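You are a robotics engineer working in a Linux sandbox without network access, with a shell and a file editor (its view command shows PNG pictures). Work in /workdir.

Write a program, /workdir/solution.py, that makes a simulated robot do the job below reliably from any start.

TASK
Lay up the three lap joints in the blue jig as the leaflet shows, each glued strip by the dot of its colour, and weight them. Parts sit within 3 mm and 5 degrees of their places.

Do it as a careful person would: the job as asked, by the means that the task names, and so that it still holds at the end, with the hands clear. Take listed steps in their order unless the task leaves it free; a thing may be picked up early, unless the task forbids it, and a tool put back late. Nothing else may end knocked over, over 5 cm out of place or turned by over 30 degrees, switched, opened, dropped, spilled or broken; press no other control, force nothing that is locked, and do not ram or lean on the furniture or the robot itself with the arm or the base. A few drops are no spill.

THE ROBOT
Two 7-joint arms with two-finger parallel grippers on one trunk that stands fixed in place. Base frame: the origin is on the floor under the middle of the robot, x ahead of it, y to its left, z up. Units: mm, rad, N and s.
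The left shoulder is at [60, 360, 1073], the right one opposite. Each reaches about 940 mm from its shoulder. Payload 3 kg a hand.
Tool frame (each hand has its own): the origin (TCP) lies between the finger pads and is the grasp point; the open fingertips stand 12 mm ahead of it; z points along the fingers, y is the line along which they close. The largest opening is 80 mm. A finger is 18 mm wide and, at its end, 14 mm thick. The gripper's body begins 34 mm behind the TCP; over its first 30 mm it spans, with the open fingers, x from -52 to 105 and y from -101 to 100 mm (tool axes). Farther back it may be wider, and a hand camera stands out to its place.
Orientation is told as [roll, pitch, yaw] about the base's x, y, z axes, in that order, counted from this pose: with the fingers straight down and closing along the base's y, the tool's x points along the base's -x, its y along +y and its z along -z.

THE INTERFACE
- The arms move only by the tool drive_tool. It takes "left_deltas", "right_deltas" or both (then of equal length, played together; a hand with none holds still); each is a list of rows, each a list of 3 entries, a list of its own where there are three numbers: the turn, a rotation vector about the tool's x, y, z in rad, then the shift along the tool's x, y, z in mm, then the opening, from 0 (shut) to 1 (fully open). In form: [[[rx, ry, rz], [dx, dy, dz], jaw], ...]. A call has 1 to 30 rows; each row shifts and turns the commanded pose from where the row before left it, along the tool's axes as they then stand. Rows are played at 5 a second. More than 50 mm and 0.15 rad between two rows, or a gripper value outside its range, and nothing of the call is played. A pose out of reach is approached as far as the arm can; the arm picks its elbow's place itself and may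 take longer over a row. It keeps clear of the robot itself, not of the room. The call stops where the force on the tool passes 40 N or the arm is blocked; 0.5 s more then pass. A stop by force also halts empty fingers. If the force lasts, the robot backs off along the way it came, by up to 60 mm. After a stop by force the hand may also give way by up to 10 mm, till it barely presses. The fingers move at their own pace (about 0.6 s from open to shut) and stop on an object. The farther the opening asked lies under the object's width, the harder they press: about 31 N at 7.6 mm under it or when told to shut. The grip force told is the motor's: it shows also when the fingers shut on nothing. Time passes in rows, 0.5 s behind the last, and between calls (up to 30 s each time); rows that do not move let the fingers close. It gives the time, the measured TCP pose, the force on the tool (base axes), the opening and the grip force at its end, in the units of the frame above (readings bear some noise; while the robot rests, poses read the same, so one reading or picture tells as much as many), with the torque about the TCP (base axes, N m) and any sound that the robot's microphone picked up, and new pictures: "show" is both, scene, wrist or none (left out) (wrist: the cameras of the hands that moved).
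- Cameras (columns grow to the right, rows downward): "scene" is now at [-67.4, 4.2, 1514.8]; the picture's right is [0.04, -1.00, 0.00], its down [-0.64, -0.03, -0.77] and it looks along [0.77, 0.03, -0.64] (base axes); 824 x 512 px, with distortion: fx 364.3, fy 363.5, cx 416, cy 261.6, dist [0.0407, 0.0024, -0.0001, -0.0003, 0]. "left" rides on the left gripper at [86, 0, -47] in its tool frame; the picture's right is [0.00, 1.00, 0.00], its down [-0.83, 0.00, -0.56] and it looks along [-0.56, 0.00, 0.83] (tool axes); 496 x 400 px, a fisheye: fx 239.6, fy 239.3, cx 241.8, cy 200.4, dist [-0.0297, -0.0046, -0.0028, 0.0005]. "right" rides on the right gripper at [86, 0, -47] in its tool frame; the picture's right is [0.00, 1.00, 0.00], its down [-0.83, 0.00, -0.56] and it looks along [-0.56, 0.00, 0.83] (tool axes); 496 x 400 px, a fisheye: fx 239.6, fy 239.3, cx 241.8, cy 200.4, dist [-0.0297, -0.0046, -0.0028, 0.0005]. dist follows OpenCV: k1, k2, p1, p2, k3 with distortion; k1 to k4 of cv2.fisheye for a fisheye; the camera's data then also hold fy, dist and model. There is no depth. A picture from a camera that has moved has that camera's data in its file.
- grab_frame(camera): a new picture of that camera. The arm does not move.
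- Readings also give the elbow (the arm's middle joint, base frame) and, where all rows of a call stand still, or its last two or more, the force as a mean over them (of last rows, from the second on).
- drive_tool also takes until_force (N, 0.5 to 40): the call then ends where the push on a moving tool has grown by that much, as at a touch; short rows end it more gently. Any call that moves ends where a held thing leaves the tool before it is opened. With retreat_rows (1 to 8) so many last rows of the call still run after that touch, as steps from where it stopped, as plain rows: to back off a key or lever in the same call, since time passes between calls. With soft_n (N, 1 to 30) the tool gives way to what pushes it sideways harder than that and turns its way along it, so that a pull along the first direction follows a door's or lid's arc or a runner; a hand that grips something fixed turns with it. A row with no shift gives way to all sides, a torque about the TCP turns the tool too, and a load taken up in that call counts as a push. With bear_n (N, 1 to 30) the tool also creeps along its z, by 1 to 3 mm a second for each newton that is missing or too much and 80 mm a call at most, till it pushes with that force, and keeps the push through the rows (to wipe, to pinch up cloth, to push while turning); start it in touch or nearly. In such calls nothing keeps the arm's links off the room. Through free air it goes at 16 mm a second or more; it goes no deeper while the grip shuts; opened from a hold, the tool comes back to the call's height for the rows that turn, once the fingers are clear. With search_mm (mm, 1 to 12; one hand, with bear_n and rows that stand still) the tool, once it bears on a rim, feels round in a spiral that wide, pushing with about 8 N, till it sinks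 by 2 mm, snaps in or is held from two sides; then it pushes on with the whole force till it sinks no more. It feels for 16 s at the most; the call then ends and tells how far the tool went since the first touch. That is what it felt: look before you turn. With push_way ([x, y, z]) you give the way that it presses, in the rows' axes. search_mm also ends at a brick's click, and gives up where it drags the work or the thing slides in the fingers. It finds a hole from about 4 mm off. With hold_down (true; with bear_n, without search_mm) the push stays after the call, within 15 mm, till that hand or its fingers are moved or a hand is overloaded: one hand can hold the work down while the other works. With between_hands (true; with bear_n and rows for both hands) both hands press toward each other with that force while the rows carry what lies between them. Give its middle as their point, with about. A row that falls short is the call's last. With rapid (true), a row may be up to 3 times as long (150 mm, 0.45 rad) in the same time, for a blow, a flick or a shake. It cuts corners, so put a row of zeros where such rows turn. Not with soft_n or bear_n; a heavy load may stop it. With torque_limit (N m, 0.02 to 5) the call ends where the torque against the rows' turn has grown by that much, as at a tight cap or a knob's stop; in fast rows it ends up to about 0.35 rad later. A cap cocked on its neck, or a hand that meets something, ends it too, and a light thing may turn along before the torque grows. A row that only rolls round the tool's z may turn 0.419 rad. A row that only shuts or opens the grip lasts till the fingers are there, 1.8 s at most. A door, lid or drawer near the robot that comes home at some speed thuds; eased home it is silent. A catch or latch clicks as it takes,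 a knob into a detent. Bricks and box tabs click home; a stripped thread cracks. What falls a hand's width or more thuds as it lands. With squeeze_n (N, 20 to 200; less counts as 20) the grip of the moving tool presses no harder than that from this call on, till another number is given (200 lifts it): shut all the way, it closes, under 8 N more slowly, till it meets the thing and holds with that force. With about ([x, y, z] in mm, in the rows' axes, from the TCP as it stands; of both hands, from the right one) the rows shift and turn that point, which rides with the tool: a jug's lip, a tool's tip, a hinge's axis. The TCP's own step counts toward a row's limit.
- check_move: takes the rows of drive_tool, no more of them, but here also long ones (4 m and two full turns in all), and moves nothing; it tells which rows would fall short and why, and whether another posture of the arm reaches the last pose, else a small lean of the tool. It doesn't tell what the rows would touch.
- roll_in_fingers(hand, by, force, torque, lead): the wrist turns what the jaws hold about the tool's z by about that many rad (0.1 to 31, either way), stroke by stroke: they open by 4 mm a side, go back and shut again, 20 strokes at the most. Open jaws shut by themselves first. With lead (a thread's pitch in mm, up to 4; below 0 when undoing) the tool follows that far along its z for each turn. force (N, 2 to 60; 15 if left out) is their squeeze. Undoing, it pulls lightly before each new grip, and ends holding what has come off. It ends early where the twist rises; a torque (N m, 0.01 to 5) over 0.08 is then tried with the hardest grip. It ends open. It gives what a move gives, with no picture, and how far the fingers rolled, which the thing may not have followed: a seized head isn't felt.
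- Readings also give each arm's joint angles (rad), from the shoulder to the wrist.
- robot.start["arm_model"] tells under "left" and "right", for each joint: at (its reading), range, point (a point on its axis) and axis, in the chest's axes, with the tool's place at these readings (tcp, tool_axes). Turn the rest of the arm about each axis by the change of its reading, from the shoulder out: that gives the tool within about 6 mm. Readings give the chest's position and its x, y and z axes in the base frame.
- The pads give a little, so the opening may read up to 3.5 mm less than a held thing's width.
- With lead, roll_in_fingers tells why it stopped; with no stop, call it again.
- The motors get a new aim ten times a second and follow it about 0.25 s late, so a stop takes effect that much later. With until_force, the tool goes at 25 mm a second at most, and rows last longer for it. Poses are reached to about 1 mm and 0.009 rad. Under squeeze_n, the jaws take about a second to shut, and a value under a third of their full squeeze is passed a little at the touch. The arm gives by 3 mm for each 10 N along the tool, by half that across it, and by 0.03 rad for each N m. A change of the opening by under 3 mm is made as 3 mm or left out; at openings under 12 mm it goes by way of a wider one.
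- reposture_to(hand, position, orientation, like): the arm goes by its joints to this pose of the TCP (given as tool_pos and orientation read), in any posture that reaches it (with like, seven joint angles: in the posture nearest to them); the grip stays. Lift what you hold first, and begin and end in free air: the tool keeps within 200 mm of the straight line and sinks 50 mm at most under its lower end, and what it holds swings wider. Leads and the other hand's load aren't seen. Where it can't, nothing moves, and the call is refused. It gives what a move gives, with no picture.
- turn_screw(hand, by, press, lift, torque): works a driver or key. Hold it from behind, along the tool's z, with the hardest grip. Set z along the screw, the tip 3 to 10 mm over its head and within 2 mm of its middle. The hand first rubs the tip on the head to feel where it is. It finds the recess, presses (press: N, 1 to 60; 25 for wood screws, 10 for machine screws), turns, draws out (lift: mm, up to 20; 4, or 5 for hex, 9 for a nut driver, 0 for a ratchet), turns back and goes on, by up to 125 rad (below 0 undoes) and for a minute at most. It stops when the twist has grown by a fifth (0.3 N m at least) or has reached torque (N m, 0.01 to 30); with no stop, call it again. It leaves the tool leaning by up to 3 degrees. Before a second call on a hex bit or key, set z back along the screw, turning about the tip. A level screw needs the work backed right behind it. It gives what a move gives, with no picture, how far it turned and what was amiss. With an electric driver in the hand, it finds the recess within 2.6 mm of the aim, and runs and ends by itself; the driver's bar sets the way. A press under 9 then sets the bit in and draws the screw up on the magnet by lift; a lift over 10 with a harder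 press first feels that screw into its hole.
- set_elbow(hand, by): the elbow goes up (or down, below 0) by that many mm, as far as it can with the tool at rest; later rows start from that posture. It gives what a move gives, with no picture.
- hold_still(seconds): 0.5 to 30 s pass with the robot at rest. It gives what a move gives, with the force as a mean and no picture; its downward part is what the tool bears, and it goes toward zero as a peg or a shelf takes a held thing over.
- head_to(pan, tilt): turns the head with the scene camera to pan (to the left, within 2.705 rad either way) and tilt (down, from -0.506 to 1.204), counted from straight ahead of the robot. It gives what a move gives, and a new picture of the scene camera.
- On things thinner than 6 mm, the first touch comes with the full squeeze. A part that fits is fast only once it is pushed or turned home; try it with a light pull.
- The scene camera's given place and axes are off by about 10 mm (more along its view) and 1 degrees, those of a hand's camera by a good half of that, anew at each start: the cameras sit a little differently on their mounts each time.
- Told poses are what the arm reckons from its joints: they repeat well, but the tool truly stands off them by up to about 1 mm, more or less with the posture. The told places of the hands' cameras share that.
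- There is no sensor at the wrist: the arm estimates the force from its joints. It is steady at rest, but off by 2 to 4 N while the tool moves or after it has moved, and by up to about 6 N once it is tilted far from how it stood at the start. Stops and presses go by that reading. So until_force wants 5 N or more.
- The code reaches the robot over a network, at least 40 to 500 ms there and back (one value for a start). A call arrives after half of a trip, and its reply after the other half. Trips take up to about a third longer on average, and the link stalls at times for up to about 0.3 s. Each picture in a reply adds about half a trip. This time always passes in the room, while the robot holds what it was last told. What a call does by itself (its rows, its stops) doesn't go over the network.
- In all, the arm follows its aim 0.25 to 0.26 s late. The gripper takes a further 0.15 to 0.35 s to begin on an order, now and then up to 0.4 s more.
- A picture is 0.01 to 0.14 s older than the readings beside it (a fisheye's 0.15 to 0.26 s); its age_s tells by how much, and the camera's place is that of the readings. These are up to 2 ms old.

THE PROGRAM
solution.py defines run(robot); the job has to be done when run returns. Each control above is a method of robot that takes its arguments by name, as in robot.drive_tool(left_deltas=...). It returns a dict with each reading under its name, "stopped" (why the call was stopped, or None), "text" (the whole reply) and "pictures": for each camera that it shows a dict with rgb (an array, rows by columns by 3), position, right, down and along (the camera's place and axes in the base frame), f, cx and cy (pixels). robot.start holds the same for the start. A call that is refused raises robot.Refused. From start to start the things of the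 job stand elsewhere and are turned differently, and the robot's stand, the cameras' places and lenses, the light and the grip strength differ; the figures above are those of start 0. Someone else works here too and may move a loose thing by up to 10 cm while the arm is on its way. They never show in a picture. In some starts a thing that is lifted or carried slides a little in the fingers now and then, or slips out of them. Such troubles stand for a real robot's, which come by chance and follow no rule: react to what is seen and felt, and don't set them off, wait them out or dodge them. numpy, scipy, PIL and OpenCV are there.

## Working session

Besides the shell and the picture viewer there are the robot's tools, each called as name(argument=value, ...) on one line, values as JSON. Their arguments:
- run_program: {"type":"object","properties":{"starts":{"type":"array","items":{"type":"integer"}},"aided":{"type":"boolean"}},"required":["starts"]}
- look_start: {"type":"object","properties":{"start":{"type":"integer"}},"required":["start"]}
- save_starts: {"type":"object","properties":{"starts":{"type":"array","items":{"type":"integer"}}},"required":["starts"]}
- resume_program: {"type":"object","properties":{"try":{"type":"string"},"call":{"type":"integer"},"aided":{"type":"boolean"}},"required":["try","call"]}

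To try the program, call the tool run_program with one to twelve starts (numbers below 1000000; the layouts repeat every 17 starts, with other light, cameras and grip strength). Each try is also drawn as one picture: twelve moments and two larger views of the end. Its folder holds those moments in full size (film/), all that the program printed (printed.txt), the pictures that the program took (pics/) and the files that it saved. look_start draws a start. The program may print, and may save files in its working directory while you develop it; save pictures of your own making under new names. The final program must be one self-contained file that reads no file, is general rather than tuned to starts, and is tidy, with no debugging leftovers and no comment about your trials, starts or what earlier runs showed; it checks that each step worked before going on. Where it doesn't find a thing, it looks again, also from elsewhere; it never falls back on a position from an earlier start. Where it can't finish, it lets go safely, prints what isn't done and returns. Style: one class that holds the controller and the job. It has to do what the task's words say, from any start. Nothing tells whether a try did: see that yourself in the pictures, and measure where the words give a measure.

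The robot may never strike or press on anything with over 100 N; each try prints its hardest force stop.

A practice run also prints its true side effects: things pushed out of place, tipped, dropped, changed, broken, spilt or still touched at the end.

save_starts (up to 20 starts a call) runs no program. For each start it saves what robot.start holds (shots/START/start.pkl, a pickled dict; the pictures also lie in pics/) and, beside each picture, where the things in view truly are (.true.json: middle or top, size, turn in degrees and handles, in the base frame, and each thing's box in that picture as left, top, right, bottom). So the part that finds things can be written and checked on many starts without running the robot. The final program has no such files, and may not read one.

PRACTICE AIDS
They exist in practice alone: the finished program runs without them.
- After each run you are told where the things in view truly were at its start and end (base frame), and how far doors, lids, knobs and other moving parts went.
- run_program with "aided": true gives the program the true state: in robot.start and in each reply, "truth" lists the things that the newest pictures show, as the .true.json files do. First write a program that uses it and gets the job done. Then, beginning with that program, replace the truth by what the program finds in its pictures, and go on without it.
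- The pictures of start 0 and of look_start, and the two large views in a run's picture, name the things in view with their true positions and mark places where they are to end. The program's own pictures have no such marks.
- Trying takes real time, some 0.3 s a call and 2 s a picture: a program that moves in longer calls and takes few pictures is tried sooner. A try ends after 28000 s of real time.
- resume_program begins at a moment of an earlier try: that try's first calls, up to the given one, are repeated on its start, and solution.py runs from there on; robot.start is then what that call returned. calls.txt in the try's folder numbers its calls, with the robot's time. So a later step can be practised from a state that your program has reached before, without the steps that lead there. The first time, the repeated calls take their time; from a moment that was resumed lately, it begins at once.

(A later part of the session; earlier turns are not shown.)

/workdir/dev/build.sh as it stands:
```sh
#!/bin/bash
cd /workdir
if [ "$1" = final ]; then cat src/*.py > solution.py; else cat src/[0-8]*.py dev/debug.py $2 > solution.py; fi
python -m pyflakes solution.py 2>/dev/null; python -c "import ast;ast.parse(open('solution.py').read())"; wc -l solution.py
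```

```bash
cd /workdir; cat src/40_find.py src/50_plan.py
```

```text
    # ------------------------------------------------------------------ loose parts

    def glue_step(self, views, frame):
        """How sharply the colour changes where a glued strip's glue begins."""
        steps = [0.0]
        for view in views:
            glue, near, far = (self.colours(view, frame, [(GLUE_X + d, y, 0) for y in range(-8, 9, 2)])
                               for d in (-3.5, 3, 9.5))
            if len(glue) == len(near) == len(far) > 4:
                glue, near, far = (np.median(patch, 0) for patch in (glue, near, far))
                steps.append(np.linalg.norm(glue - near) - np.linalg.norm(near - far))
        return max(steps)

    def colour_of(self, kind, frame, views):
        """The colour that shows where such a part would be, or None if no such part has it."""
        if kind == "weight":
            spots = [(0, 0, -z) for z in range(0, 26, 2)]
        elif kind == "disc":
            spots = arc(0, 0, 0, 8, 12)[:, :3]
        else:
            spots = [(x, y, 0) for x in range(-30, 31, 6) for y in (-9, 9)]
        colour = self.face_tint(views, frame, spots)
        return colour if colour in {"strip": STRIP_COLOURS, "disc": ("red",), "bar": ("silver",),
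                                    "weight": ("orange",)}[kind] else None

    @staticmethod
    def looks(kind, frame):
        """The name of the outline that a loose part shows: an upright weight's stem is in a hole."""
        return "bare weight" if kind == "weight" and tilt(frame) > 0.3 else kind

    @staticmethod
    def apart(kind, one, other):
        """How far apart two poses of a part are, at its ends, whichever way round it lies."""
        shape = SHAPES[kind]
        ends = [(0, 0, -3), (0, 0, -12)] if kind == "weight" else [(s * (shape.a - 12), 0, 0) for s in (1, -1)]
        return min(np.linalg.norm(apply(one, ends) - apply(other, ends[::way]), axis=1).max() for way in (1, -1))

    @staticmethod
    def screen(kind, frame):
        """A part as a box that hides what lies behind it."""
        shape = SHAPES[kind]
        high = np.array([shape.a + 1, shape.b + 1, 0.5])
        return frame, -high - (0, 0, min(shape.height, HEAD_HEIGHT)), high

    def clutter(self, parts):
        """The tall things that may hide a part: the weights' rack, and of these parts the bar and the weights."""
        racks = [(frame, np.array([-a, -b, -RACK_HEIGHT]), np.array([a, b, 0.0]))
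                 for frame, a, b, *_ in self.fixtures if frame[2, 3] > self.bench + 40]
        return racks + [self.screen(part.kind, part.pose) for part in parts if part.kind in ("bar", "weight")]

    def identify(self, kind, guess, views, others=None):
        """The part that the pictures show at about this pose, or None. Among others, it may lie at any tilt."""
        screens = [] if others is None else self.clutter(others)
        fit = self.fit(self.looks(kind, guess), guess, views, (4, 4, 1.5, 0.005, 0.005, 0.08), screens)
        level = tilt(guess) < 0.3
        if others is not None and fit.support < 0.95:
            spread = {"strip": (3, 3, 4, 0.35, 0.14, 0.05), "disc": (3, 3, 4, 0.3, 0.3, 0),
                      "bar": (3, 3, 5, 0.25, 0.1, 0.03), "weight": (4, 4, 4, 0.15, 0.25, 0)}[kind]
            start = self.climb(self.looks(kind, guess), guess, views, spread, screens)
            tilted = self.fit(self.looks(kind, guess), start, views, 0.4 * np.array(spread), screens, (3, 2, 2))
            if tilted.support > fit.support + 0.05:
                fit, level = tilted, False
        if fit.support < 0.75 or (kind == "strip" and fit.shares.get(4, 0) < 0.6):
            return None
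        colour = self.colour_of(kind, fit.pose, views)
        glued = kind == "strip" and self.glue_step(views, fit.pose) > 25
        return colour and Record(kind=kind, pose=levelled(fit.pose) if level else fit.pose, level=level,
                                 support=fit.support, colour=colour if kind == "strip" else None, glued=glued)

    def same(self, part, other, least, views):
        """Whether two finds are one part, be it taken to lie at two heights along a line of sight."""
        place = part.pose[:3, 3]
        rays = [place - view.eye[:3, 3] for view in views]
        moved = [pose(*ray * (other.pose[2, 3] - place[2]) / ray[2]) @ part.pose for ray in rays]
        return part.kind == other.kind and (self.apart(part.kind, part.pose, other.pose) < least
                                            or any(self.apart(part.kind, frame, other.pose) < 5 for frame in moved))

    def distinct(self, parts, views=()):
        """The parts without those that are laid or that were found twice."""
        kept = []
        for part in sorted(filter(None, parts), key=lambda part: -part.support - self.at_home(part)):
            if not any(self.same(part, other, least, views)
                       for others, least in ((kept, 14), (self.laid(), 5)) for other in others):
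                kept.append(part)
        return kept

    def detect(self, views, middle):
        """The loose parts that lie level on their stands, a board or the bench, near a spot."""
        found = []
        for (kind, shape), view in itertools.product(SHAPES.items(), views[:2]):
            levels = [RACK_HEIGHT + HEAD_HEIGHT - shape.height] if kind == "weight" else [STAND_HEIGHT, BOARD_HEIGHT, 0]
            for level in levels:
                for guess in self.sweep(kind, view, middle, pose(z=self.bench + level + shape.height), 9):
                    part = self.identify(kind, guess, views)
                    if part and abs(part.pose[2, 3] - guess[2, 3]) < 4:
                        found.append(part)
        return self.distinct(found, views)

    def detect_fallen(self, seat, views, middle, others):
        """Parts for this seat that lie anyhow among the others: askew, on the jig, or on their side."""
        kind, found, tried = seat.kind, [], []
        if kind == "weight":
            rests = [pose(z=self.bench + z, pitch=lean) for z, lean in (
                (15, 1.57), (23, 1.57), (31, 1.57), (42, 1.57), (35, 1.1), (55, 1.1), (60, 0.6), (80, 0.6), (95, 0))]
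        else:
            rests = [pose(z=self.bench + z) for z in (6, 15, 24, 33) + (44, 56) * (kind == "bar")]
        for view, rest in itertools.product(views, rests):
            for guess in self.sweep(self.looks(kind, rest), view, middle, rest, 14):
                known = [part.pose for part in others + found if part.kind == kind] + tried
                colour = self.colour_of(kind, guess, [view])
                if colour and seat.colour in (colour, None) and all(self.apart(kind, guess, old) > 7 for old in known):
                    tried.append(guess)
                    found += filter(None, [self.identify(kind, guess, views, others)])
        return found

    def scan(self, spot, turn=0.0):
        """Look at a part of the bench from above and aslant, and note what lies there now."""
        distance = {hand: np.linalg.norm(spot[:2] - SHOULDER[hand][:2]) for hand in SIDE}
        if distance[self.hand] > 790:
            self.use(min(SIDE, key=distance.get))
        views = [self.look_at(spot, turn, 0.1, 20, 170), self.look_at(spot, turn + 0.3, -0.3, 90, 150)]
        if self.stands:
            views.append(self.look_at(spot, turn - SIDE[self.hand], 0, 10, 130))
        before, found = self.loose, self.detect(views, spot)
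        if self.stands:
            # What is not plainly on its stand may have fallen, and lie at a tilt.
            self.note([part for part in found if self.at_home(part)], before, spot)
            others = self.loose + self.laid()
            found = [part if self.at_home(part) else self.identify(part.kind, part.pose, views, others)
                     for part in found]
            for seat in {self.sort(seat): seat for seat in self.lacking()}.values():
                found += self.detect_fallen(seat, views, spot, others)
        self.note(self.distinct(found, views), before, spot)

    def at_home(self, part):
        return any(stand.kind == part.kind and self.apart(part.kind, stand.pose, part.pose) < 4 for stand in self.stands)

    def note(self, found, before, spot):
        """Take these as the loose parts near the spot, and keep those known before that lie beyond it."""
        self.loose = list(found)
        for old in before:
            same = [part for part in found if part.kind == old.kind and self.apart(old.kind, part.pose, old.pose) < 12]
            for part in same:
                # Glare can wash out both a strip's colour and its glue, but never adds them.
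                part.glued = part.glued or old.glued
                part.colour = old.colour if part.colour == "silver" else part.colour
            if not same and np.abs(old.pose[:2, 3] - spot[:2]).max() > 170:
                self.loose.append(old)

    @staticmethod
    def sort(thing):
        return thing.kind, thing.colour, thing.glued

    def parts_for(self, seat):
        return [part for part in self.loose if self.sort(part) == self.sort(seat)]

    def lacking(self):
        """The empty seats for which too few parts are known."""
        empty = [seat for seat in self.seats if not seat.filled]
        return [seat for seat in empty
                if len(self.parts_for(seat)) < sum(self.sort(other) == self.sort(seat) for other in empty)]

    def search(self, spots):
        """Scan these spots, then the whole bench and from other sides, till no part is lacking."""
        x, y = self.jig[:2, 3]
        rounds = [(np.array(spot), turn) for turn in (0.0, -0.7) for spot in spots]
        rounds += [(np.array([x + dx, y + dy]), turn) for dx, turn, row in (
            (0, 0.4, (290, -290, 0)), (-30, -0.3, (450, 150, -150, -450)), (-130, 0.0, (-300, 0, 300))) for dy in row]
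        for spot, turn in rounds:
            if not self.lacking():
                break
            self.scan(spot, turn)

    def note_fixtures(self):
        """Note what the parts are seen to rest on: their stands, the weights' rack and the two boards."""
        for part in self.loose:
            shape = SHAPES[part.kind]
            top = pose(*part.pose[:2, 3], self.bench + STAND_HEIGHT, yaw=numbers(part.pose)[5])
            self.fixtures += [(top @ pose(x), a, b, shape.round) for x, a, b in shape.stands]
            self.stands.append(Record(kind=part.kind, pose=raised(top, shape.height) if shape.stands else part.pose))
        for kinds, height, rims in ((("weight",), RACK_HEIGHT, (6, 0)), (("strip",), BOARD_HEIGHT, (10, 25)),
                                    (("weight", "disc", "bar"), BOARD_HEIGHT, (10, 22))):
            points = [solid(*self.block(part.kind, part.pose))[:, :2] for part in self.loose if part.kind in kinds]
            if points:
                middle, size, angle = cv2.minAreaRect(np.vstack(points).astype(np.float32))
                frame = pose(*middle, self.bench + height, yaw=np.radians(angle + 90 * (size[1] > size[0])))
                self.fixtures.append((frame, max(size) / 2 + rims[0], min(size) / 2 + rims[1]))

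    # ------------------------------------------------------------------ planning grips

    def laid(self):
        """The parts that are in the jig, with their poses in the base frame."""
        return [Record(kind=seat.kind, pose=self.jig @ seat.place) for seat in self.seats if seat.filled]

    @staticmethod
    def block(kind, frame):
        shape = SHAPES[kind]
        return frame, shape.a, shape.b, shape.round, shape.height

    def blocks(self, without):
        """What stands on the bench, each as the arguments of solid()."""
        blocks = [(self.jig @ pose(z=-PLATE_DROP), 120, 100)] + self.leaflet + self.fixtures
        for y, side in itertools.product(RAILS, (1, -1)):
            blocks += [(self.jig @ pose(48 * side, y), 48, 8),
                       (self.jig @ pose(PIN_X * side, y, PIN_HEIGHT), 3, 3, True),
                       (self.jig @ pose(GUIDE_X * side, y + GUIDE_Y, GUIDE_HEIGHT), 2.8, 2.8, True),
                       (self.jig @ pose(GUIDE_X * side, y - GUIDE_Y, GUIDE_HEIGHT), 2.8, 2.8, True)]
        for y in (POST_Y, -POST_Y):
            blocks += [(self.jig @ pose(0, y, POST_SHOULDER), 8, 8, True),
                       (self.jig @ pose(0, y, POST_HEIGHT), 4, 4, True)]
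        return blocks + [self.block(part.kind, part.pose) for part in self.laid() + self.loose if part is not without]

    def ground(self, margin, without=None):
        """A map of heights, a cell to the millimetre, with everything widened by the margin."""
        heights = np.full(MAP_SIZE[::-1], self.bench, np.float32)
        solids = [solid(frame, a + margin, b + margin, *more) for frame, a, b, *more in self.blocks(without)]
        for points in sorted(solids, key=lambda points: points[:, 2].max()):
            hull = cv2.convexHull(np.rint(8 * (points[:, :2] - MAP_CORNER)).astype(np.int32))
            cv2.fillConvexPoly(heights, hull, float(points[:, 2].max()), shift=3)
        return heights

    @staticmethod
    def surface(low, high, step):
        """Points on the faces of a box."""
        axes = [np.linspace(a, b, int((b - a) / step) + 2) for a, b in zip(low, high)]
        points = np.stack(np.meshgrid(*axes), -1).reshape(-1, 3)
        return points[((points <= low) | (points >= high)).any(1)]

    def hand_cloud(self, kind):
        """Points on the hand's surface as it opens round such a part; all but the pads keep 2 mm off."""
        width = 2 * SHAPES[kind].b
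        return np.vstack([self.surface(low - 2 * (number > 1), high + 2 * (number > 1), max(4, -high[2] / 6))
                          for number, (low, high) in enumerate(self.hand_boxes(width, width + JAW_PLAY))])

    @staticmethod
    def clearance(heights, points):
        i, j = np.clip(np.rint(points[:, :2] - MAP_CORNER).astype(int), 0, np.array(MAP_SIZE) - 1).T
        return (points[:, 2] - heights[j, i]).min()

    @classmethod
    def body(cls, kind):
        """Points on a part's surface, in its own frame."""
        shape = SHAPES[kind]
        if not shape.round:
            return cls.surface(np.array([-shape.a, -shape.b, -shape.height]), np.array([shape.a, shape.b, 0]), 4)
        return np.vstack([arc(0, 0, -z, shape.a if z <= HEAD_HEIGHT else STEM_RADIUS, 16)[:, :3]
                          for z in np.linspace(0, shape.height, int(shape.height / 6) + 1 + (kind == "disc"))])

    def settle(self, part):
        """Lift a part's pose out of what lies under it, as the pictures tell heights least well."""
        sunk = -self.clearance(self.ground(-2, part), apply(part.pose, self.body(part.kind)))
        if 0 < sunk < 3:
            part.pose = raised(part.pose, sunk)

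    @staticmethod
    def fingertips(tool):
        return apply(tool, [(0, 20, 12), (0, -20, 12)])

    def pose_cost(self, hand, tool, cloud, grounds):
        """How awkward it is to work at this pose; infinite if the hand cannot."""
        spare, twist = self.reach(hand, tool)
        if abs(twist) > TWIST_RANGE - 0.02 or spare < LEAST_SPARE:
            return np.inf
        if self.clearance(grounds[0], apply(tool, cloud[::23])) < 0:
            return np.inf
        points = apply(tool, cloud)
        spare, room = min(spare, self.reach(hand, raised(tool, 45))[0]), self.clearance(grounds[0], points)
        if spare < LEAST_SPARE or room < 0:
            return np.inf
        tips = self.fingertips(tool)
        failures = sum(min(np.abs(tips - old).max(), np.abs(tips[::-1] - old).max()) < 9 for old in self.failed_grasps)
        camera_out = max(tool[0, 0], 0)
        return (0.3 * max(25 - spare, 0) + 20 * max(abs(twist) - TWIST_RANGE + 0.2, 0) + 0.3 * abs(twist)
                + 4 * camera_out + 3 * (room < 1.5) + 8 * failures
                + sum(2 * (self.clearance(wider, points) < 0) for wider in grounds[1:]))

    @staticmethod
    def list_grips(kind):
        """Ways to hold a part, the plainest first: each a cost and the tool's pose in the part's frame."""
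        shape, grips = SHAPES[kind], []
        sides = (0, np.pi) if kind == "strip" else (0,)
        offsets = {"strip": range(-46, 47, 4), "bar": (0, -25, 25, -50, 50, -70, 70, -90, 90)}.get(kind, (0,))
        pitches = range(-75, 76, 5) if kind == "weight" else range(-50, 51, 5)
        rolls = (0,) if kind == "weight" else {s * r for s in (1, -1) for r in (0, 3, 5, 7, 12, 18, 25, 33, 42)}
        pad = np.array(list(itertools.product(np.linspace(-9, 9, 37), [0], np.linspace(-6, 12, 37))))
        for side, offset, pitch, roll, depth in itertools.product(sides, offsets, pitches, rolls, shape.depths):
            p, r = np.radians(pitch), np.radians(roll)
            lean = pose(z=12 * np.cos(p) + 9 * abs(np.sin(p)) - shape.b * abs(np.sin(r)) - depth, pitch=p) @ DOWN
            # The hand is shifted so that the middle of what its pads cover lies at the offset.
            x, _, z = apply(lean, pad).T
            covered = (z < 0) & (z > -shape.height)
            grip = pose(offset, roll=r, yaw=side) @ pose(-x[covered].mean() if covered.any() else 0) @ lean
            cost = (0.25 * abs(pitch) + 0.3 * max(-10 - pitch, 0) + 0.8 * max(pitch - 35, 0) + 0.4 * abs(roll)
                    + DEPTH_COSTS[shape.depths.index(depth)] + 0.1 * abs(offset) * (kind == "bar"))
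            if kind == "strip":
                # A strip is best held near its hole, and with the camera over that end.
                cost += 0.08 * abs(offset - 14) + 0.5 * max(abs(offset) - 30, 0) + 2.5 * (side == 0)
            grips.append((cost, grip))
        return sorted(grips, key=lambda entry: entry[0])

    @staticmethod
    def upright(kind, grip):
        """The grip, turned with the part about its length till the fingers close level, as for setting it aside."""
        lean = np.arctan(grip[2, 1] / grip[1, 1])
        return pose(z=SHAPES[kind].b * abs(np.sin(lean)), roll=-lean) @ grip

    def best_spot(self, hand, kind, frames, grip, cloud, grounds):
        """The cheapest of these poses and of their turns under which the part looks the same: cost, pose, turn."""
        spins = {"strip": [0], "bar": [0, np.pi]}.get(kind, np.radians(np.arange(0, 360, 6)))
        return min(((self.pose_cost(hand, frame @ pose(yaw=spin) @ grip, cloud, grounds), frame, spin)
                    for frame in frames for spin in spins), key=lambda spot: spot[0], default=(np.inf, None, 0))

    def free_stands(self, kind, without=None):
        """The poses in which such a part could be set on a stand that nothing else lies on."""
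        heights, shape = self.ground(1, without), SHAPES[kind]
        top = self.surface(np.array([-shape.a, -shape.b, 0]), np.array([shape.a, shape.b, 0]), 4)
        return [stand.pose @ pose(yaw=turn) for stand in self.stands for turn in (0, np.pi)[:1 + (kind == "strip")]
                if stand.kind == kind and self.clearance(heights, apply(stand.pose, top)) > 1.6]

    def plan(self, part, goal=None):
        """The best way to take a part from where it lies to the goal pose, or else to a free stand; or None."""
        kind, cloud = part.kind, self.hand_cloud(part.kind)
        self.settle(part)
        grounds = [self.ground(margin, part) for margin in MARGINS]
        goals = self.free_stands(kind, part) if goal is None else [goal]
        if kind not in self.grips:
            self.grips[kind] = self.list_grips(kind)
        best = Record(cost=np.inf)
        for (cost, grip), hand in itertools.product(self.grips[kind], SIDE):
            if cost >= best.cost:
                break
            take_cost, _, take_spin = self.best_spot(hand, kind, [part.pose], grip, cloud, grounds)
            if cost + take_cost < best.cost:
                put_grip = self.upright(kind, grip) if goal is None else grip
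                put_cost, _, put_spin = self.best_spot(hand, kind, goals, put_grip, cloud, grounds)
                cost += put_cost + take_cost + (hand != self.hand)
                if cost < best.cost:
                    best = Record(cost=cost, part=part, hand=hand, grip=grip, take_spin=take_spin, put_spin=put_spin,
                                  aside=goal is None)
        return best if best.cost < np.inf else None
```

```bash
cd /workdir; cat src/60_job.py src/90_run.py; cat dev/debug.py dev/drop.py
```

```text
    # ------------------------------------------------------------------ taking a part

    def refind(self, part, views):
        """Correct a loose part's pose from closer pictures. Tells whether it may still be where it was."""
        looks, lean = self.looks(part.kind, part.pose), 0.004 if part.level else 0.04
        screens = self.clutter([other for other in self.laid() + self.loose if other is not part])
        if self.samples(views[-1], looks, part.pose, screens)[-1].mean() < 0.35:
            return True
        start = self.best_of(looks, self.around(part.pose, x=(3, 1), y=(3, 1)), views[-1:], screens)
        fit = self.fit(looks, start, views, (3, 3, 0.8, lean, lean, 0.05), screens)
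        if fit.support < 0.62 or gap(fit.pose, part.pose) > 6:
            return False
        part.pose = levelled(fit.pose) if part.level else fit.pose
        self.settle(part)
        return True

    def holding(self):
        """Whether the fingers are shut on something as wide as the load, which may be held aslant."""
        return -10 < self.reply[self.hand + "_width"] - 2 * SHAPES[self.load.kind].b < 2.5

    def take(self, plan):
        """Pick a part up as planned. Tells whether the fingers have closed on it."""
        part = plan.part
        self.use(plan.hand)

        def grasp():
            return part.pose @ pose(yaw=plan.take_spin) @ plan.grip

        if not self.travel(raised(grasp(), 45), 2 * SHAPES[part.kind].b + JAW_PLAY):
            return False
        views = [self.look()]
        if not (self.refind(part, views) and self.nudge(raised(grasp(), 22), step=10, until_force=10)
                and self.refind(part, views + [self.look()])):
            return False
        self.nudge(raised(grasp(), 11), step=6, until_force=8)
        # Where the fingertips have next to no room, they feel for what the part lies on and stay just off it.
        room = self.clearance(self.ground(0, part), apply(grasp(), self.hand_cloud(part.kind)))
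        if not self.nudge(raised(grasp(), -3 * (room < 1)), step=2, until_force=8):
            if self.tool[2, 3] - grasp()[2, 3] > 2.5:
                return False
            self.rise(1)
        self.set_opening(0.0)
        # The fingers centre the part between them and square it, but do not move it along their pads.
        held = inverse(plan.grip)
        held[[0, 2], 3] = apply(inverse(self.tool), part.pose[:3, 3])[[0, 2]]
        self.load = Record(kind=part.kind, gripped=held, held=held, source=self.tool @ held)
        if not self.holding():
            self.let_go()
            return False
        self.loose = [other for other in self.loose if other is not part]
        return True

    def let_go(self):
        """Open the fingers just enough, and draw them up."""
        self.set_opening(2 * SHAPES[self.load.kind].b + JAW_PLAY)
        self.load = None
        self.rise(40, step=8)

    def see_load(self, view):
        """Measure how the part lies in the fingers, where it may have slid. Tells whether it is still there."""
        if not self.holding():
            return False
        looks = "bare weight" if self.load.kind == "weight" else self.load.kind
        expected = view.tool @ self.load.gripped
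        spread = (0.3, 0.4, 0.4, 0.006, 0.008, 0.001) if looks == "disc" else (1, 0.6, 0.6, 0.015, 0.025, 0.015)
        fit = max((self.fit(looks, view.tool @ start, [view], spread) for start in (self.load.gripped, self.load.held)),
                  key=lambda fit: fit.support - 0.02 * np.linalg.norm(fit.pose[:3, 3] - expected[:3, 3]))
        if fit.support < 0.85:
            pivot = pose(z=np.clip(self.load.gripped[2, 3], 0, 12))
            along = 4 if SHAPES[self.load.kind].round else 16
            slides = [view.tool @ slide @ inverse(pivot) @ self.load.gripped
                      for slide in self.around(pivot, x=(along, 1), z=(20, 1), pitch=(0.48, 0.04))]
            slid = self.fit(looks, self.best_of(looks, slides, [view]), [view], (2, 0.6, 2, 0.06, 0.06, 0.015))
            if slid.support > max(fit.support + 0.12, 0.6):
                fit, self.load.gripped = slid, inverse(view.tool) @ slid.pose
        if fit.support > 0.4:
            self.load.held = inverse(view.tool) @ fit.pose
        return True

    def set_aside(self):
        """Set the part in the hand down on a free stand, where it comes to lie level. Gives the place."""
        kind = self.load.kind
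        self.carry(self.tool)
        self.see_load(self.look())
        grip = self.upright(kind, inverse(self.load.held))
        cost, stand, spin = self.best_spot(self.hand, kind, self.free_stands(kind), grip, self.hand_cloud(kind),
                                           [self.ground(margin) for margin in MARGINS])
        tool = stand @ pose(yaw=spin) @ grip if cost < np.inf else self.load.source @ inverse(self.load.held)
        above = 40 if kind == "weight" else 12
        if self.carry(raised(tool, above + 5)):
            self.nudge(raised(tool, above), step=10, until_force=8)
        if self.holding():
            self.lower(self.tool[2, 3] - tool[2, 3] + 20, step=2)
        self.let_go()
        return tool[:2, 3]

    # ------------------------------------------------------------------ placing a part

    def screens(self, view, but=None):
        """What may hide the jig in a picture: the posts, the parts that are laid and the one in the hand."""
        post = np.array([-5.0, -5.0, -PLATE_DROP]), np.array([5.0, 5.0, POST_SHOULDER - 1])
        screens = [(self.jig @ pose(0, y), *post) for y in (POST_Y, -POST_Y)]
        screens += [self.screen(part.kind, part.pose) for part in self.laid() if part.kind != but]
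        if self.load:
            screens.append(self.screen(self.load.kind, view.tool @ self.load.held))
        return screens

    def see_jig(self, view):
        """Correct the jig's pose from a close picture. Tells whether it was seen."""
        fit = self.fit("close jig", self.jig, [view], (1.5, 1.5, 0.7, 0.004, 0.004, 0.008), self.screens(view))
        if fit.support > 0.62:
            self.jig = levelled(fit.pose)
        return fit.support > 0.62

    def seek_jig(self):
        """Look for the jig from higher up, as it is not where it was."""
        known = self.jig
        for yaw, back in ((0, 40), (0.6, 0), (-0.6, 80)):
            view = self.look_at(known[:3, 3], yaw, 0, back, 190)
            spotted = self.spot_jig(view, known[:2, 3], 640)
            self.jig = known if spotted is None else spotted @ pose(yaw=np.pi * (spotted[:3, 0] @ known[:3, 0] < 0))
            near = self.around(self.jig, x=(15, 1.5), y=(15, 1.5), yaw=(0.08, 0.02))
            self.jig = self.best_of("jig", near, [view], self.screens(view))
            if self.see_jig(view):
                return
        raise RuntimeError("the jig was not found again")

    def seat_pose(self, seat, view):
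        """Where the part belongs: by the jig, but for a weight by its hole in the bar."""
        goal = self.jig @ seat.place
        if seat.kind == "weight":
            bar = next(part.pose for part in self.laid() if part.kind == "bar")
            fit = self.fit("bar", bar, [view], (0.6, 0.6, 0.4, 0.004, 0.004, 0.006), self.screens(view, but="bar"))
            if fit.support > 0.6:
                holes = apply(fit.pose, [(x, 0, 0) for x, _ in SHAPES["bar"].holes])
                goal[:2, 3] = min(holes[:, :2], key=lambda hole: np.linalg.norm(hole - goal[:2, 3]))
        return goal

    @staticmethod
    def offsets(kind, frame, goal):
        """How far a part's underside lies from where it would at the goal: at its middle, or near both ends."""
        shape = SHAPES[kind]
        points = [(x, 0, -shape.height) for x in ((0,) if shape.round else (12 - shape.a, shape.a - 12))]
        return apply(frame, points) - apply(goal, points)

    def heights(self, goal):
        return self.offsets(self.load.kind, self.tool @ self.load.held, goal)[:, 2]

    def misfit(self, kind, frame, goal):
        return np.linalg.norm(self.offsets(kind, frame, goal)[:, :2], axis=1).max()

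    def workable(self, goal):
        """Whether the hand can bring the part to the goal, as it holds it now."""
        tool = goal @ inverse(self.load.held)
        spare, twist = self.reach(self.hand, tool)
        return (spare > LEAST_SPARE - 5 and abs(twist) < TWIST_RANGE + 0.02
                and self.clearance(self.ground(0.3), apply(tool, self.hand_cloud(self.load.kind))) > -3)

    def approach(self, seat, spin):
        return self.carry(raised(self.jig @ seat.place @ pose(yaw=spin), seat.entry + 12) @ inverse(self.load.held))

    def align(self, seat, spin, shift):
        """Bring the part just above its pins, by what the hand's camera shows. Gives its goal pose, or None."""
        for turn in range(8):
            view = self.look()
            if not self.see_load(view):
                return None
            if not self.see_jig(view):
                self.seek_jig()
                self.approach(seat, spin)
                continue
            goal, now = self.seat_pose(seat, view) @ pose(yaw=spin), view.tool @ self.load.held
            if not self.workable(goal):
                return None
            goal[:2, 3] += shift * unit(view.tool[:2, 0])
            above = self.heights(goal) - seat.entry
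            if above.max() < 6 and self.misfit(seat.kind, now, goal) < 0.7 + 0.1 * turn:
                return goal
            height = seat.entry + (7 if above.max() > 15 else 3)
            self.nudge(raised(goal, height) @ inverse(self.load.held), step=8, until_force=10)
        return None

    def sink(self, seat, goal):
        """Lower the part for as long as it slides down its pins. Tells whether it got home."""
        heights = self.heights(goal)
        while True:
            self.lower(heights.min() + 2.5, step=1.5, force=9 if seat.kind in ("bar", "weight") else 7)
            if not self.see_load(self.look()):
                return False
            before, heights = heights, self.heights(goal)
            if heights.min() < 2 and heights.max() < seat.entry - 3:
                return True
            if heights.max() > min(seat.entry, before.max()) - 1:
                return False

    def put(self, seat, spin):
        """Carry the part to its seat and lower it home. Tells whether it was let go there."""
        if not (self.holding() and self.approach(seat, spin)):
            return False
        # The camera judges least well along its view, so a part that meets a pin is tried nearer and farther.
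        for shift in (0, 1.5, -1.5, 3, -3, 0):
            goal = self.align(seat, spin, shift)
            if goal is None:
                return False
            if self.sink(seat, goal):
                self.let_go()
                return True
            self.rise(max(seat.entry + 4 - self.heights(goal).min(), 3), step=4)
        return False

    def inspect(self, seat, spin):
        """Look whether the part that was let go lies in its seat, if need be from other sides too."""
        for yaw in (None, 0.0, 0.9, -0.9):
            view = self.look() if yaw is None else self.look_at((self.jig @ seat.place)[:3, 3], yaw, 0, 10, 130)
            if not self.see_jig(view):
                self.seek_jig()
                continue
            goal = self.jig @ seat.place @ pose(yaw=spin)
            lean = 0.005 if seat.kind == "weight" else 0.02
            fit = self.fit(seat.kind, goal, [view], (2, 2, 1.5, lean, lean, 0.03))
            if fit.support > 0.6 and np.linalg.norm(self.offsets(seat.kind, fit.pose, goal), axis=1).max() < 3:
                seat.filled = True
                break
        return seat.filled

    # ------------------------------------------------------------------ the job

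    def prepare(self):
        """Clear the view, measure the jig with both hands' cameras, read its dots and find the parts."""
        for self.hand in SIDE:
            self.park()
        self.jig = self.glimpse_jig()
        views = []
        for hand in ("right", "left"):
            self.use(hand)
            views += self.measure_jig(self.jig)
            self.scan(self.jig[:2, 3] + (0, 290 * SIDE[hand]))
        self.leaflet = self.find_leaflet(views)
        self.seats = self.list_seats(views)
        if not self.seats:
            raise RuntimeError("the colours of the jig's dots could not be read")
        self.search([])
        self.note_fixtures()

    def choose(self, seat):
        """The best plan for a seat: to lay a part in it, or else to get one onto a stand for a better grip."""
        parts = self.parts_for(seat)
        for goal in (self.jig @ seat.place, None):
            plans = [self.plan(part, goal) for part in parts if goal is not None or not self.at_home(part)]
            if any(plans):
                return min(filter(None, plans), key=lambda plan: plan.cost - 20 * plan.part.support)
        raise RuntimeError(f"no part for the {seat.name} is in sight and in reach")

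    def lay(self, seat):
        """Get a part into this seat, looking again and starting over where a step fails."""
        spots, self.failed_grasps = [], []
        for _ in range(12):
            self.search(spots)
            if any(self.apart(seat.kind, part.pose, self.jig @ seat.place) < 3 for part in self.parts_for(seat)):
                if self.inspect(seat, 0):
                    self.loose = self.distinct(self.loose)
                    return
            plan = self.choose(seat)
            spots = [plan.part.pose[:2, 3]]
            if not self.take(plan):
                self.failed_grasps.append(self.fingertips(plan.part.pose @ pose(yaw=plan.take_spin) @ plan.grip))
                self.scan(spots[0])
            elif not plan.aside and self.put(seat, plan.put_spin):
                if self.inspect(seat, plan.put_spin):
                    return
                spots = [self.jig[:2, 3]]
            elif self.holding():
                spots.insert(0, self.set_aside())
            else:
                # The loss is felt some way after it happened.
                spots.insert(0, 0.7 * self.tool[:2, 3] + 0.3 * spots[0])
                self.load = None
        raise RuntimeError(f"the {seat.name} could not be laid")

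    def run(self):
        try:
            self.prepare()
            for seat in self.seats:
                self.lay(seat)
            print("The three lap joints are laid up and weighted.")
        except (RuntimeError, self.robot.Refused) as trouble:
            print(f"Stopped: {trouble}.")
            print("Not done:", ", ".join(seat.name for seat in self.seats if not seat.filled) or "everything")
        if self.load and self.holding():
            self.set_aside()
        self.park()


def run(robot):
    LapJointJob(robot).run()


# ---- practice-only logging
import time as _time, pickle as _pickle, traceback as _tb
np.set_printoptions(precision=2, suppress=True, linewidth=200)
import builtins as _b
_log = open('log.txt', 'w')
def print(*a):
    _b.print(*a, file=_log, flush=True)
    if not str(a[0]).startswith((' ', '==')): _b.print(*a)
def _n(f):
    v = numbers(f); return '[%.2f %.2f %.2f | %.1f %.1f %.1f]' % (*v[:3], *np.degrees(v[3:]))
class Debug(LapJointJob):
    count = 0; calls = 0; quiet = False; last_view = None; marks = []
    def drive(self, stances, step=40.0, **o):
        ok = super().drive(stances, step, **o)
        h = self.hand; r = self.reply; m = numbers(self.tool @ DOWN) - self.aim[h]; m[3:] = wrap(m[3:]) * 1000
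        if not o.get('show'):
            print(f"   t{r['time_s']:.1f} {h[0]} {_n(self.tool @ DOWN)} miss {m.round(1)} F {r[h + '_ft_force']} w {r[h + '_width']} sp {self.reach(h, self.tool)[0]:.0f}",
                  '' if ok else 'NOT THERE ' + str(r['stopped'])[:110] + (' REACH' if 'out of reach' in r['text'] else ''),
                  ' '.join(l for l in r['text'].split('\n') if 'sound' in l.lower() or 'heard' in l.lower()))
        return ok
    def flush(self):
        v = self.last_view
        if v is None: return
        im = cv2.resize(np.clip(v.image, 0, 255).astype(np.uint8), None, fx=2, fy=2, interpolation=cv2.INTER_CUBIC)
        for kind, fr, scr in self.marks:
            f = self.edges(v, kind, fr, 2, scr); at = self.project(v, apply(fr, f.own))
            for p, g in zip(at, f.good & (np.abs(f.offset) < 1.3)):
                cv2.circle(im, (int((p[0] + .5) * 2), int((p[1] + .5) * 2)), 1, (0, 255, 0) if g else (255, 0, 255), -1)
        cv2.putText(im, str(self.count), (8, 30), 0, 1, (255, 255, 0), 2)
        cv2.imwrite(f'v{self.count:03d}.jpg', im[..., ::-1])
        d = dict(vars(v)); d['image'] = None; d['slopes'] = {}
        _pickle.dump(dict(view=d, gain=self.gain, marks=self.marks, state=self.state, truth=self.truth), open(f'v{self.count:03d}.pkl', 'wb'))
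        self.last_view = None
    def look(self):
        self.flush(); v = super().look(); self.count += 1; self.last_view = v; self.marks = []
        self.state = _pickle.dumps({k: x for k, x in vars(self).items() if k in ('aim', 'opening', 'hand', 'gain', 'mount', 'bench', 'jig', 'seats', 'loose', 'load', 'stands', 'fixtures', 'leaflet', 'failed_grasps')}); self.truth = self.reply.get('truth')
        if self.reply.get('truth') and self.load:
            T = [t for t in self.reply['truth'] if self.load.kind in t['name'].split()[-1]]
            if T:
                t = min(T, key=lambda t: np.linalg.norm(np.array(t['centre']) - v.tool[:3, 3])); print('      truth', t['name'], t['centre'], t['yaw'], t['tilt'], t['foot_top_z'])
        return v
    def fit(self, kind, frame, views, spread, screens=(), reaches=(4, 2.5, 2)):
        f = super().fit(kind, frame, views, spread, screens, reaches)
        if not self.quiet:
            self.marks.append((kind, f.pose, screens))
            print(f"    v{self.count} fit {kind} {_n(f.pose)} d {_n(inverse(frame) @ f.pose)} sup {f.support:.2f}", np.array(list(f.shares.values())).round(1) if 'jig' not in kind else len(f.shares))
        return f
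    def scan(self, spot, turn=0.0):
        self.quiet = True; t = _time.process_time(); super().scan(spot, turn); self.quiet = False
        print('  detect', spot, 'v%d' % self.count, '%.1fs' % (_time.process_time() - t), 'lacking', [s.name for s in self.lacking()])
        for p in self.loose:
            if not self.at_home(p): print('     ', p.kind, p.colour, p.glued, _n(p.pose), 'sup %.2f' % p.support, p.level)
            self.marks.append((self.looks(p.kind, p.pose), p.pose, ()))
    def find_leaflet(self, views):
        r = super().find_leaflet(views); print('  leaflet', _n(r[0][0] @ pose(-50)) if r else None); return r
    def plan(self, part, goal=None):
        t = _time.process_time(); r = super().plan(part, goal); t = _time.process_time() - t
        if t > 3 or not r: print('   %splan' % ('' if r else '!!no '), 'aside' if goal is None else 'direct', '%.1fs' % t)
        return r
    def sink(self, seat, goal):
        r = super().sink(seat, goal); print(f'      sunk {r} {self.heights(goal).min():.1f} {self.heights(goal).max():.1f}'); return r
    def workable(self, goal):
        r = super().workable(goal)
        if not r: print('   !!unworkable')
        return r
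    def see_load(self, view):
        g = self.load.gripped; r = super().see_load(view)
        if g is not self.load.gripped: print(f'   !!slid v{self.count}', _n(inverse(g) @ self.load.gripped))
        if not r: print(f'   !!load not seen v{self.count} holding', self.holding())
        return r
    def set_aside(self):
        print('   !!set aside'); return super().set_aside()
    def seek_jig(self):
        print('   !!seek jig'); return super().seek_jig()
    def inspect(self, seat, spin):
        r = super().inspect(seat, spin); k, f, _ = self.marks[-1]
        if k == seat.kind: print('      lies', np.linalg.norm(self.offsets(k, f, self.jig @ seat.place @ pose(yaw=spin)), axis=1).max().round(1))
        if not r: print('   !!inspect failed')
        return r
    def match_jig(self, view, guess):
        self.quiet = True; f = super().match_jig(view, guess); self.quiet = False
        self.marks.append(('jig', f.pose, ())); print(f'    v{self.count} match', _n(f.pose), '%.2f' % f.support); return f
    def calibrate(self, *a):
        r = super().calibrate(*a); print('  calibrated', _n(r[0]), 'res %.2f' % r[1], _n(self.mount[self.hand])); return r
    def lay(self, seat):
        print('== LAY', seat.name); return super().lay(seat)
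    def take(self, plan):
        print('  TAKE', plan.hand, 'cost %.1f' % plan.cost, 'grip', _n(plan.grip @ DOWN), 'spins', round(np.degrees(plan.take_spin)), round(np.degrees(plan.put_spin)), 'part', _n(plan.part.pose))
        r = super().take(plan); print('  taken' if r else '  TAKE FAILED'); return r
    def misfit(self, kind, frame, goal):
        m = super().misfit(kind, frame, goal); print('      misfit %.2f' % m, _n(inverse(goal) @ frame)); return m


def run(robot):
    job = Debug(robot)
    try:
        job.run()
    except Exception:
        print(_tb.format_exc())
    job.flush()


# ---- practice-only: let parts go on the way, to try the recovery
class DropRobot:
    def __init__(self, robot): self._r = robot; self.armed = None
    def __getattr__(self, n): return getattr(self._r, n)
    def drive_tool(self, **kw):
        job = self.job; key = job.hand + '_deltas'; rows = kw[key]
        if job.stage: job.stage += 1
        if self.armed and job.load and job.stage == self.armed[0]:
            k = int(self.armed[1] * len(rows)); self.armed = None
            wide = (2 * SHAPES[job.load.kind].b + 4) / 80; still = [[0, 0, 0], [0, 0, 0], 0]
            rows = [list(r) for r in rows] + [list(still) for _ in range(6)]
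            rows = rows[:min(k + 6, 30)]
            for r in rows[max(k - 1, 0):k + 3]: r[2] = wide
            self._r.drive_tool(**{key: rows})
            r = dict(self._r.drive_tool(**{key: [still]})); r['stopped'] = 'DROPPED (practice)'
            return r
        return self._r.drive_tool(**kw)
class Dropper(Debug):
    stage = None
    def lay(self, seat):
        name = seat.name.split()[0]
        self.robot.armed = (self.rng.choice([2, 3], p=[.15, .85]), self.rng.random()) if self.rng.random() < CHANCE[name] else None
        self.seat = seat; self.scans = 0
        if seat.kind == 'weight' and not any(p.kind == 'bar' for p in self.laid()): return
        try:
            return super().lay(seat)
        except RuntimeError as e:
            print(' GAVE UP', e); self.seats = [s for s in self.seats if s is not seat]
            if self.load and self.holding(): self.set_aside()
            self.load = None
    def approach(self, seat, spin):
        self.stage = 1; r = super().approach(seat, spin); self.stage = None; return r
    def scan(self, spot, turn=0.0):
        if self.stands:
            self.scans += 1
            if self.scans > SCANS: raise RuntimeError('too many scans')
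        self.seen = {}; super().scan(spot, turn)
        if not self.stands: return
        homes = [(s.kind, apply(s.pose, (0, 0, -SHAPES[s.kind].height / 2))) for s in self.stands + self.laid()]
        for t in self.seen.values():
            k = t['name'].split()[-1]
            if k in SHAPES and not any(k == q and np.linalg.norm(c - t['centre']) < 4 for q, c in homes):
                print('      TRUE', t['name'], t['centre'], 'yaw', t['yaw'], 'tilt', t['tilt'], t['foot_top_z'], 'in jig', apply(inverse(self.jig), t['centre']).round())
    def look(self):
        v = super().look()
        for t in self.reply.get('truth') or (): getattr(self, 'seen', {})[t['name'], tuple(t['centre'])] = t
        return v
def run(robot):
    r = DropRobot(robot); job = r.job = Dropper(r)
    job.rng = np.random.default_rng(int(np.asarray(robot.start['pictures']['scene']['rgb']).sum()) + SEED)
    try:
        job.run()
    except Exception:
        print(_tb.format_exc())
    job.flush()
SEED = 0
SCANS = 3
CHANCE = dict(glued=.8, disc=.8, plain=.8, guide=.6, weight=.9)
```

```bash
cd /workdir; dev/build.sh; cat dev/brief.py
```

```text
1430 solution.py
import sys,re,glob,os
verbose='-v' in sys.argv
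runs=[r for a in sys.argv[1:] if a!='-v' for r in sorted(glob.glob(f'/workdir/runs/{a}*'),key=lambda r:int(r.split('start')[1]))]
for run in runs:
    L=open(f'{run}/log.txt').read().split('\n')
    lines=['']; odd=[False]
    def add(t,o=False): lines[-1]+=t; odd[-1]|=o
    for i,l in enumerate(L):
        if l.startswith('== LAY'): lines.append(l[7:].replace('of the ','').replace('on the ','').replace(' joint','')+':'); odd.append(False)
        elif l.startswith('  TAKE') and 'FAILED' not in l:
            m=re.search(r'TAKE (\w)\w+ cost (\S+) grip \[(\S+) \S+ \S+ \| (\S+) (\S+) (\S+)\]',l); add(f' {m[1]} c{m[2]} o{float(m[3]):.0f} r{float(m[4]):.0f} p{float(m[5]):.0f} y{float(m[6]):.0f} |')
        elif 'FAILED' in l: add(' TAKEFAIL',True)
        elif 'misfit' in l: add(' '+l.split()[1][:-1])
        elif 'NOT THERE' in l:
            touch='force on the tool changed' in l
            add(' stop' if touch else ' STOP('+l.split('NOT THERE')[1][:120]+')',not touch)
        elif 'fit ' in l and 'sup' in l and float(re.search(r'sup (\S+)',l)[1])<0.68:
            add(' <%s %s %s>'%(l.split()[0],l.split()[2],re.search(r'sup (\S+)',l)[1]),float(re.search(r'sup (\S+)',l)[1])<0.62)
        elif l.startswith('  detect'): add(' SCAN',len(lines)>1)
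        elif l.startswith('  calibrated'): add(' cal'+re.search(r'res (\S+)',l)[1])
        elif l.strip().startswith('!!'): add(' '+l.strip(),True)
        elif l.strip().startswith('sunk'): add(' '+l.strip().replace('True ','').replace('False','NOT'),'False' in l)
        elif l.strip().startswith('lies'): add(' '+l.strip(),float(l.split()[1])>2.2)
        elif l and not l.startswith(' '): lines.append(l); odd.append(not l.startswith('The three'))
        if 'ound' in l and 'heard' in l: add(' SOUND',True)
    print('##',os.path.basename(run),lines[0])
    for t,o in zip(lines[1:],odd[1:]):
        if o or verbose: print('  ',t)
```

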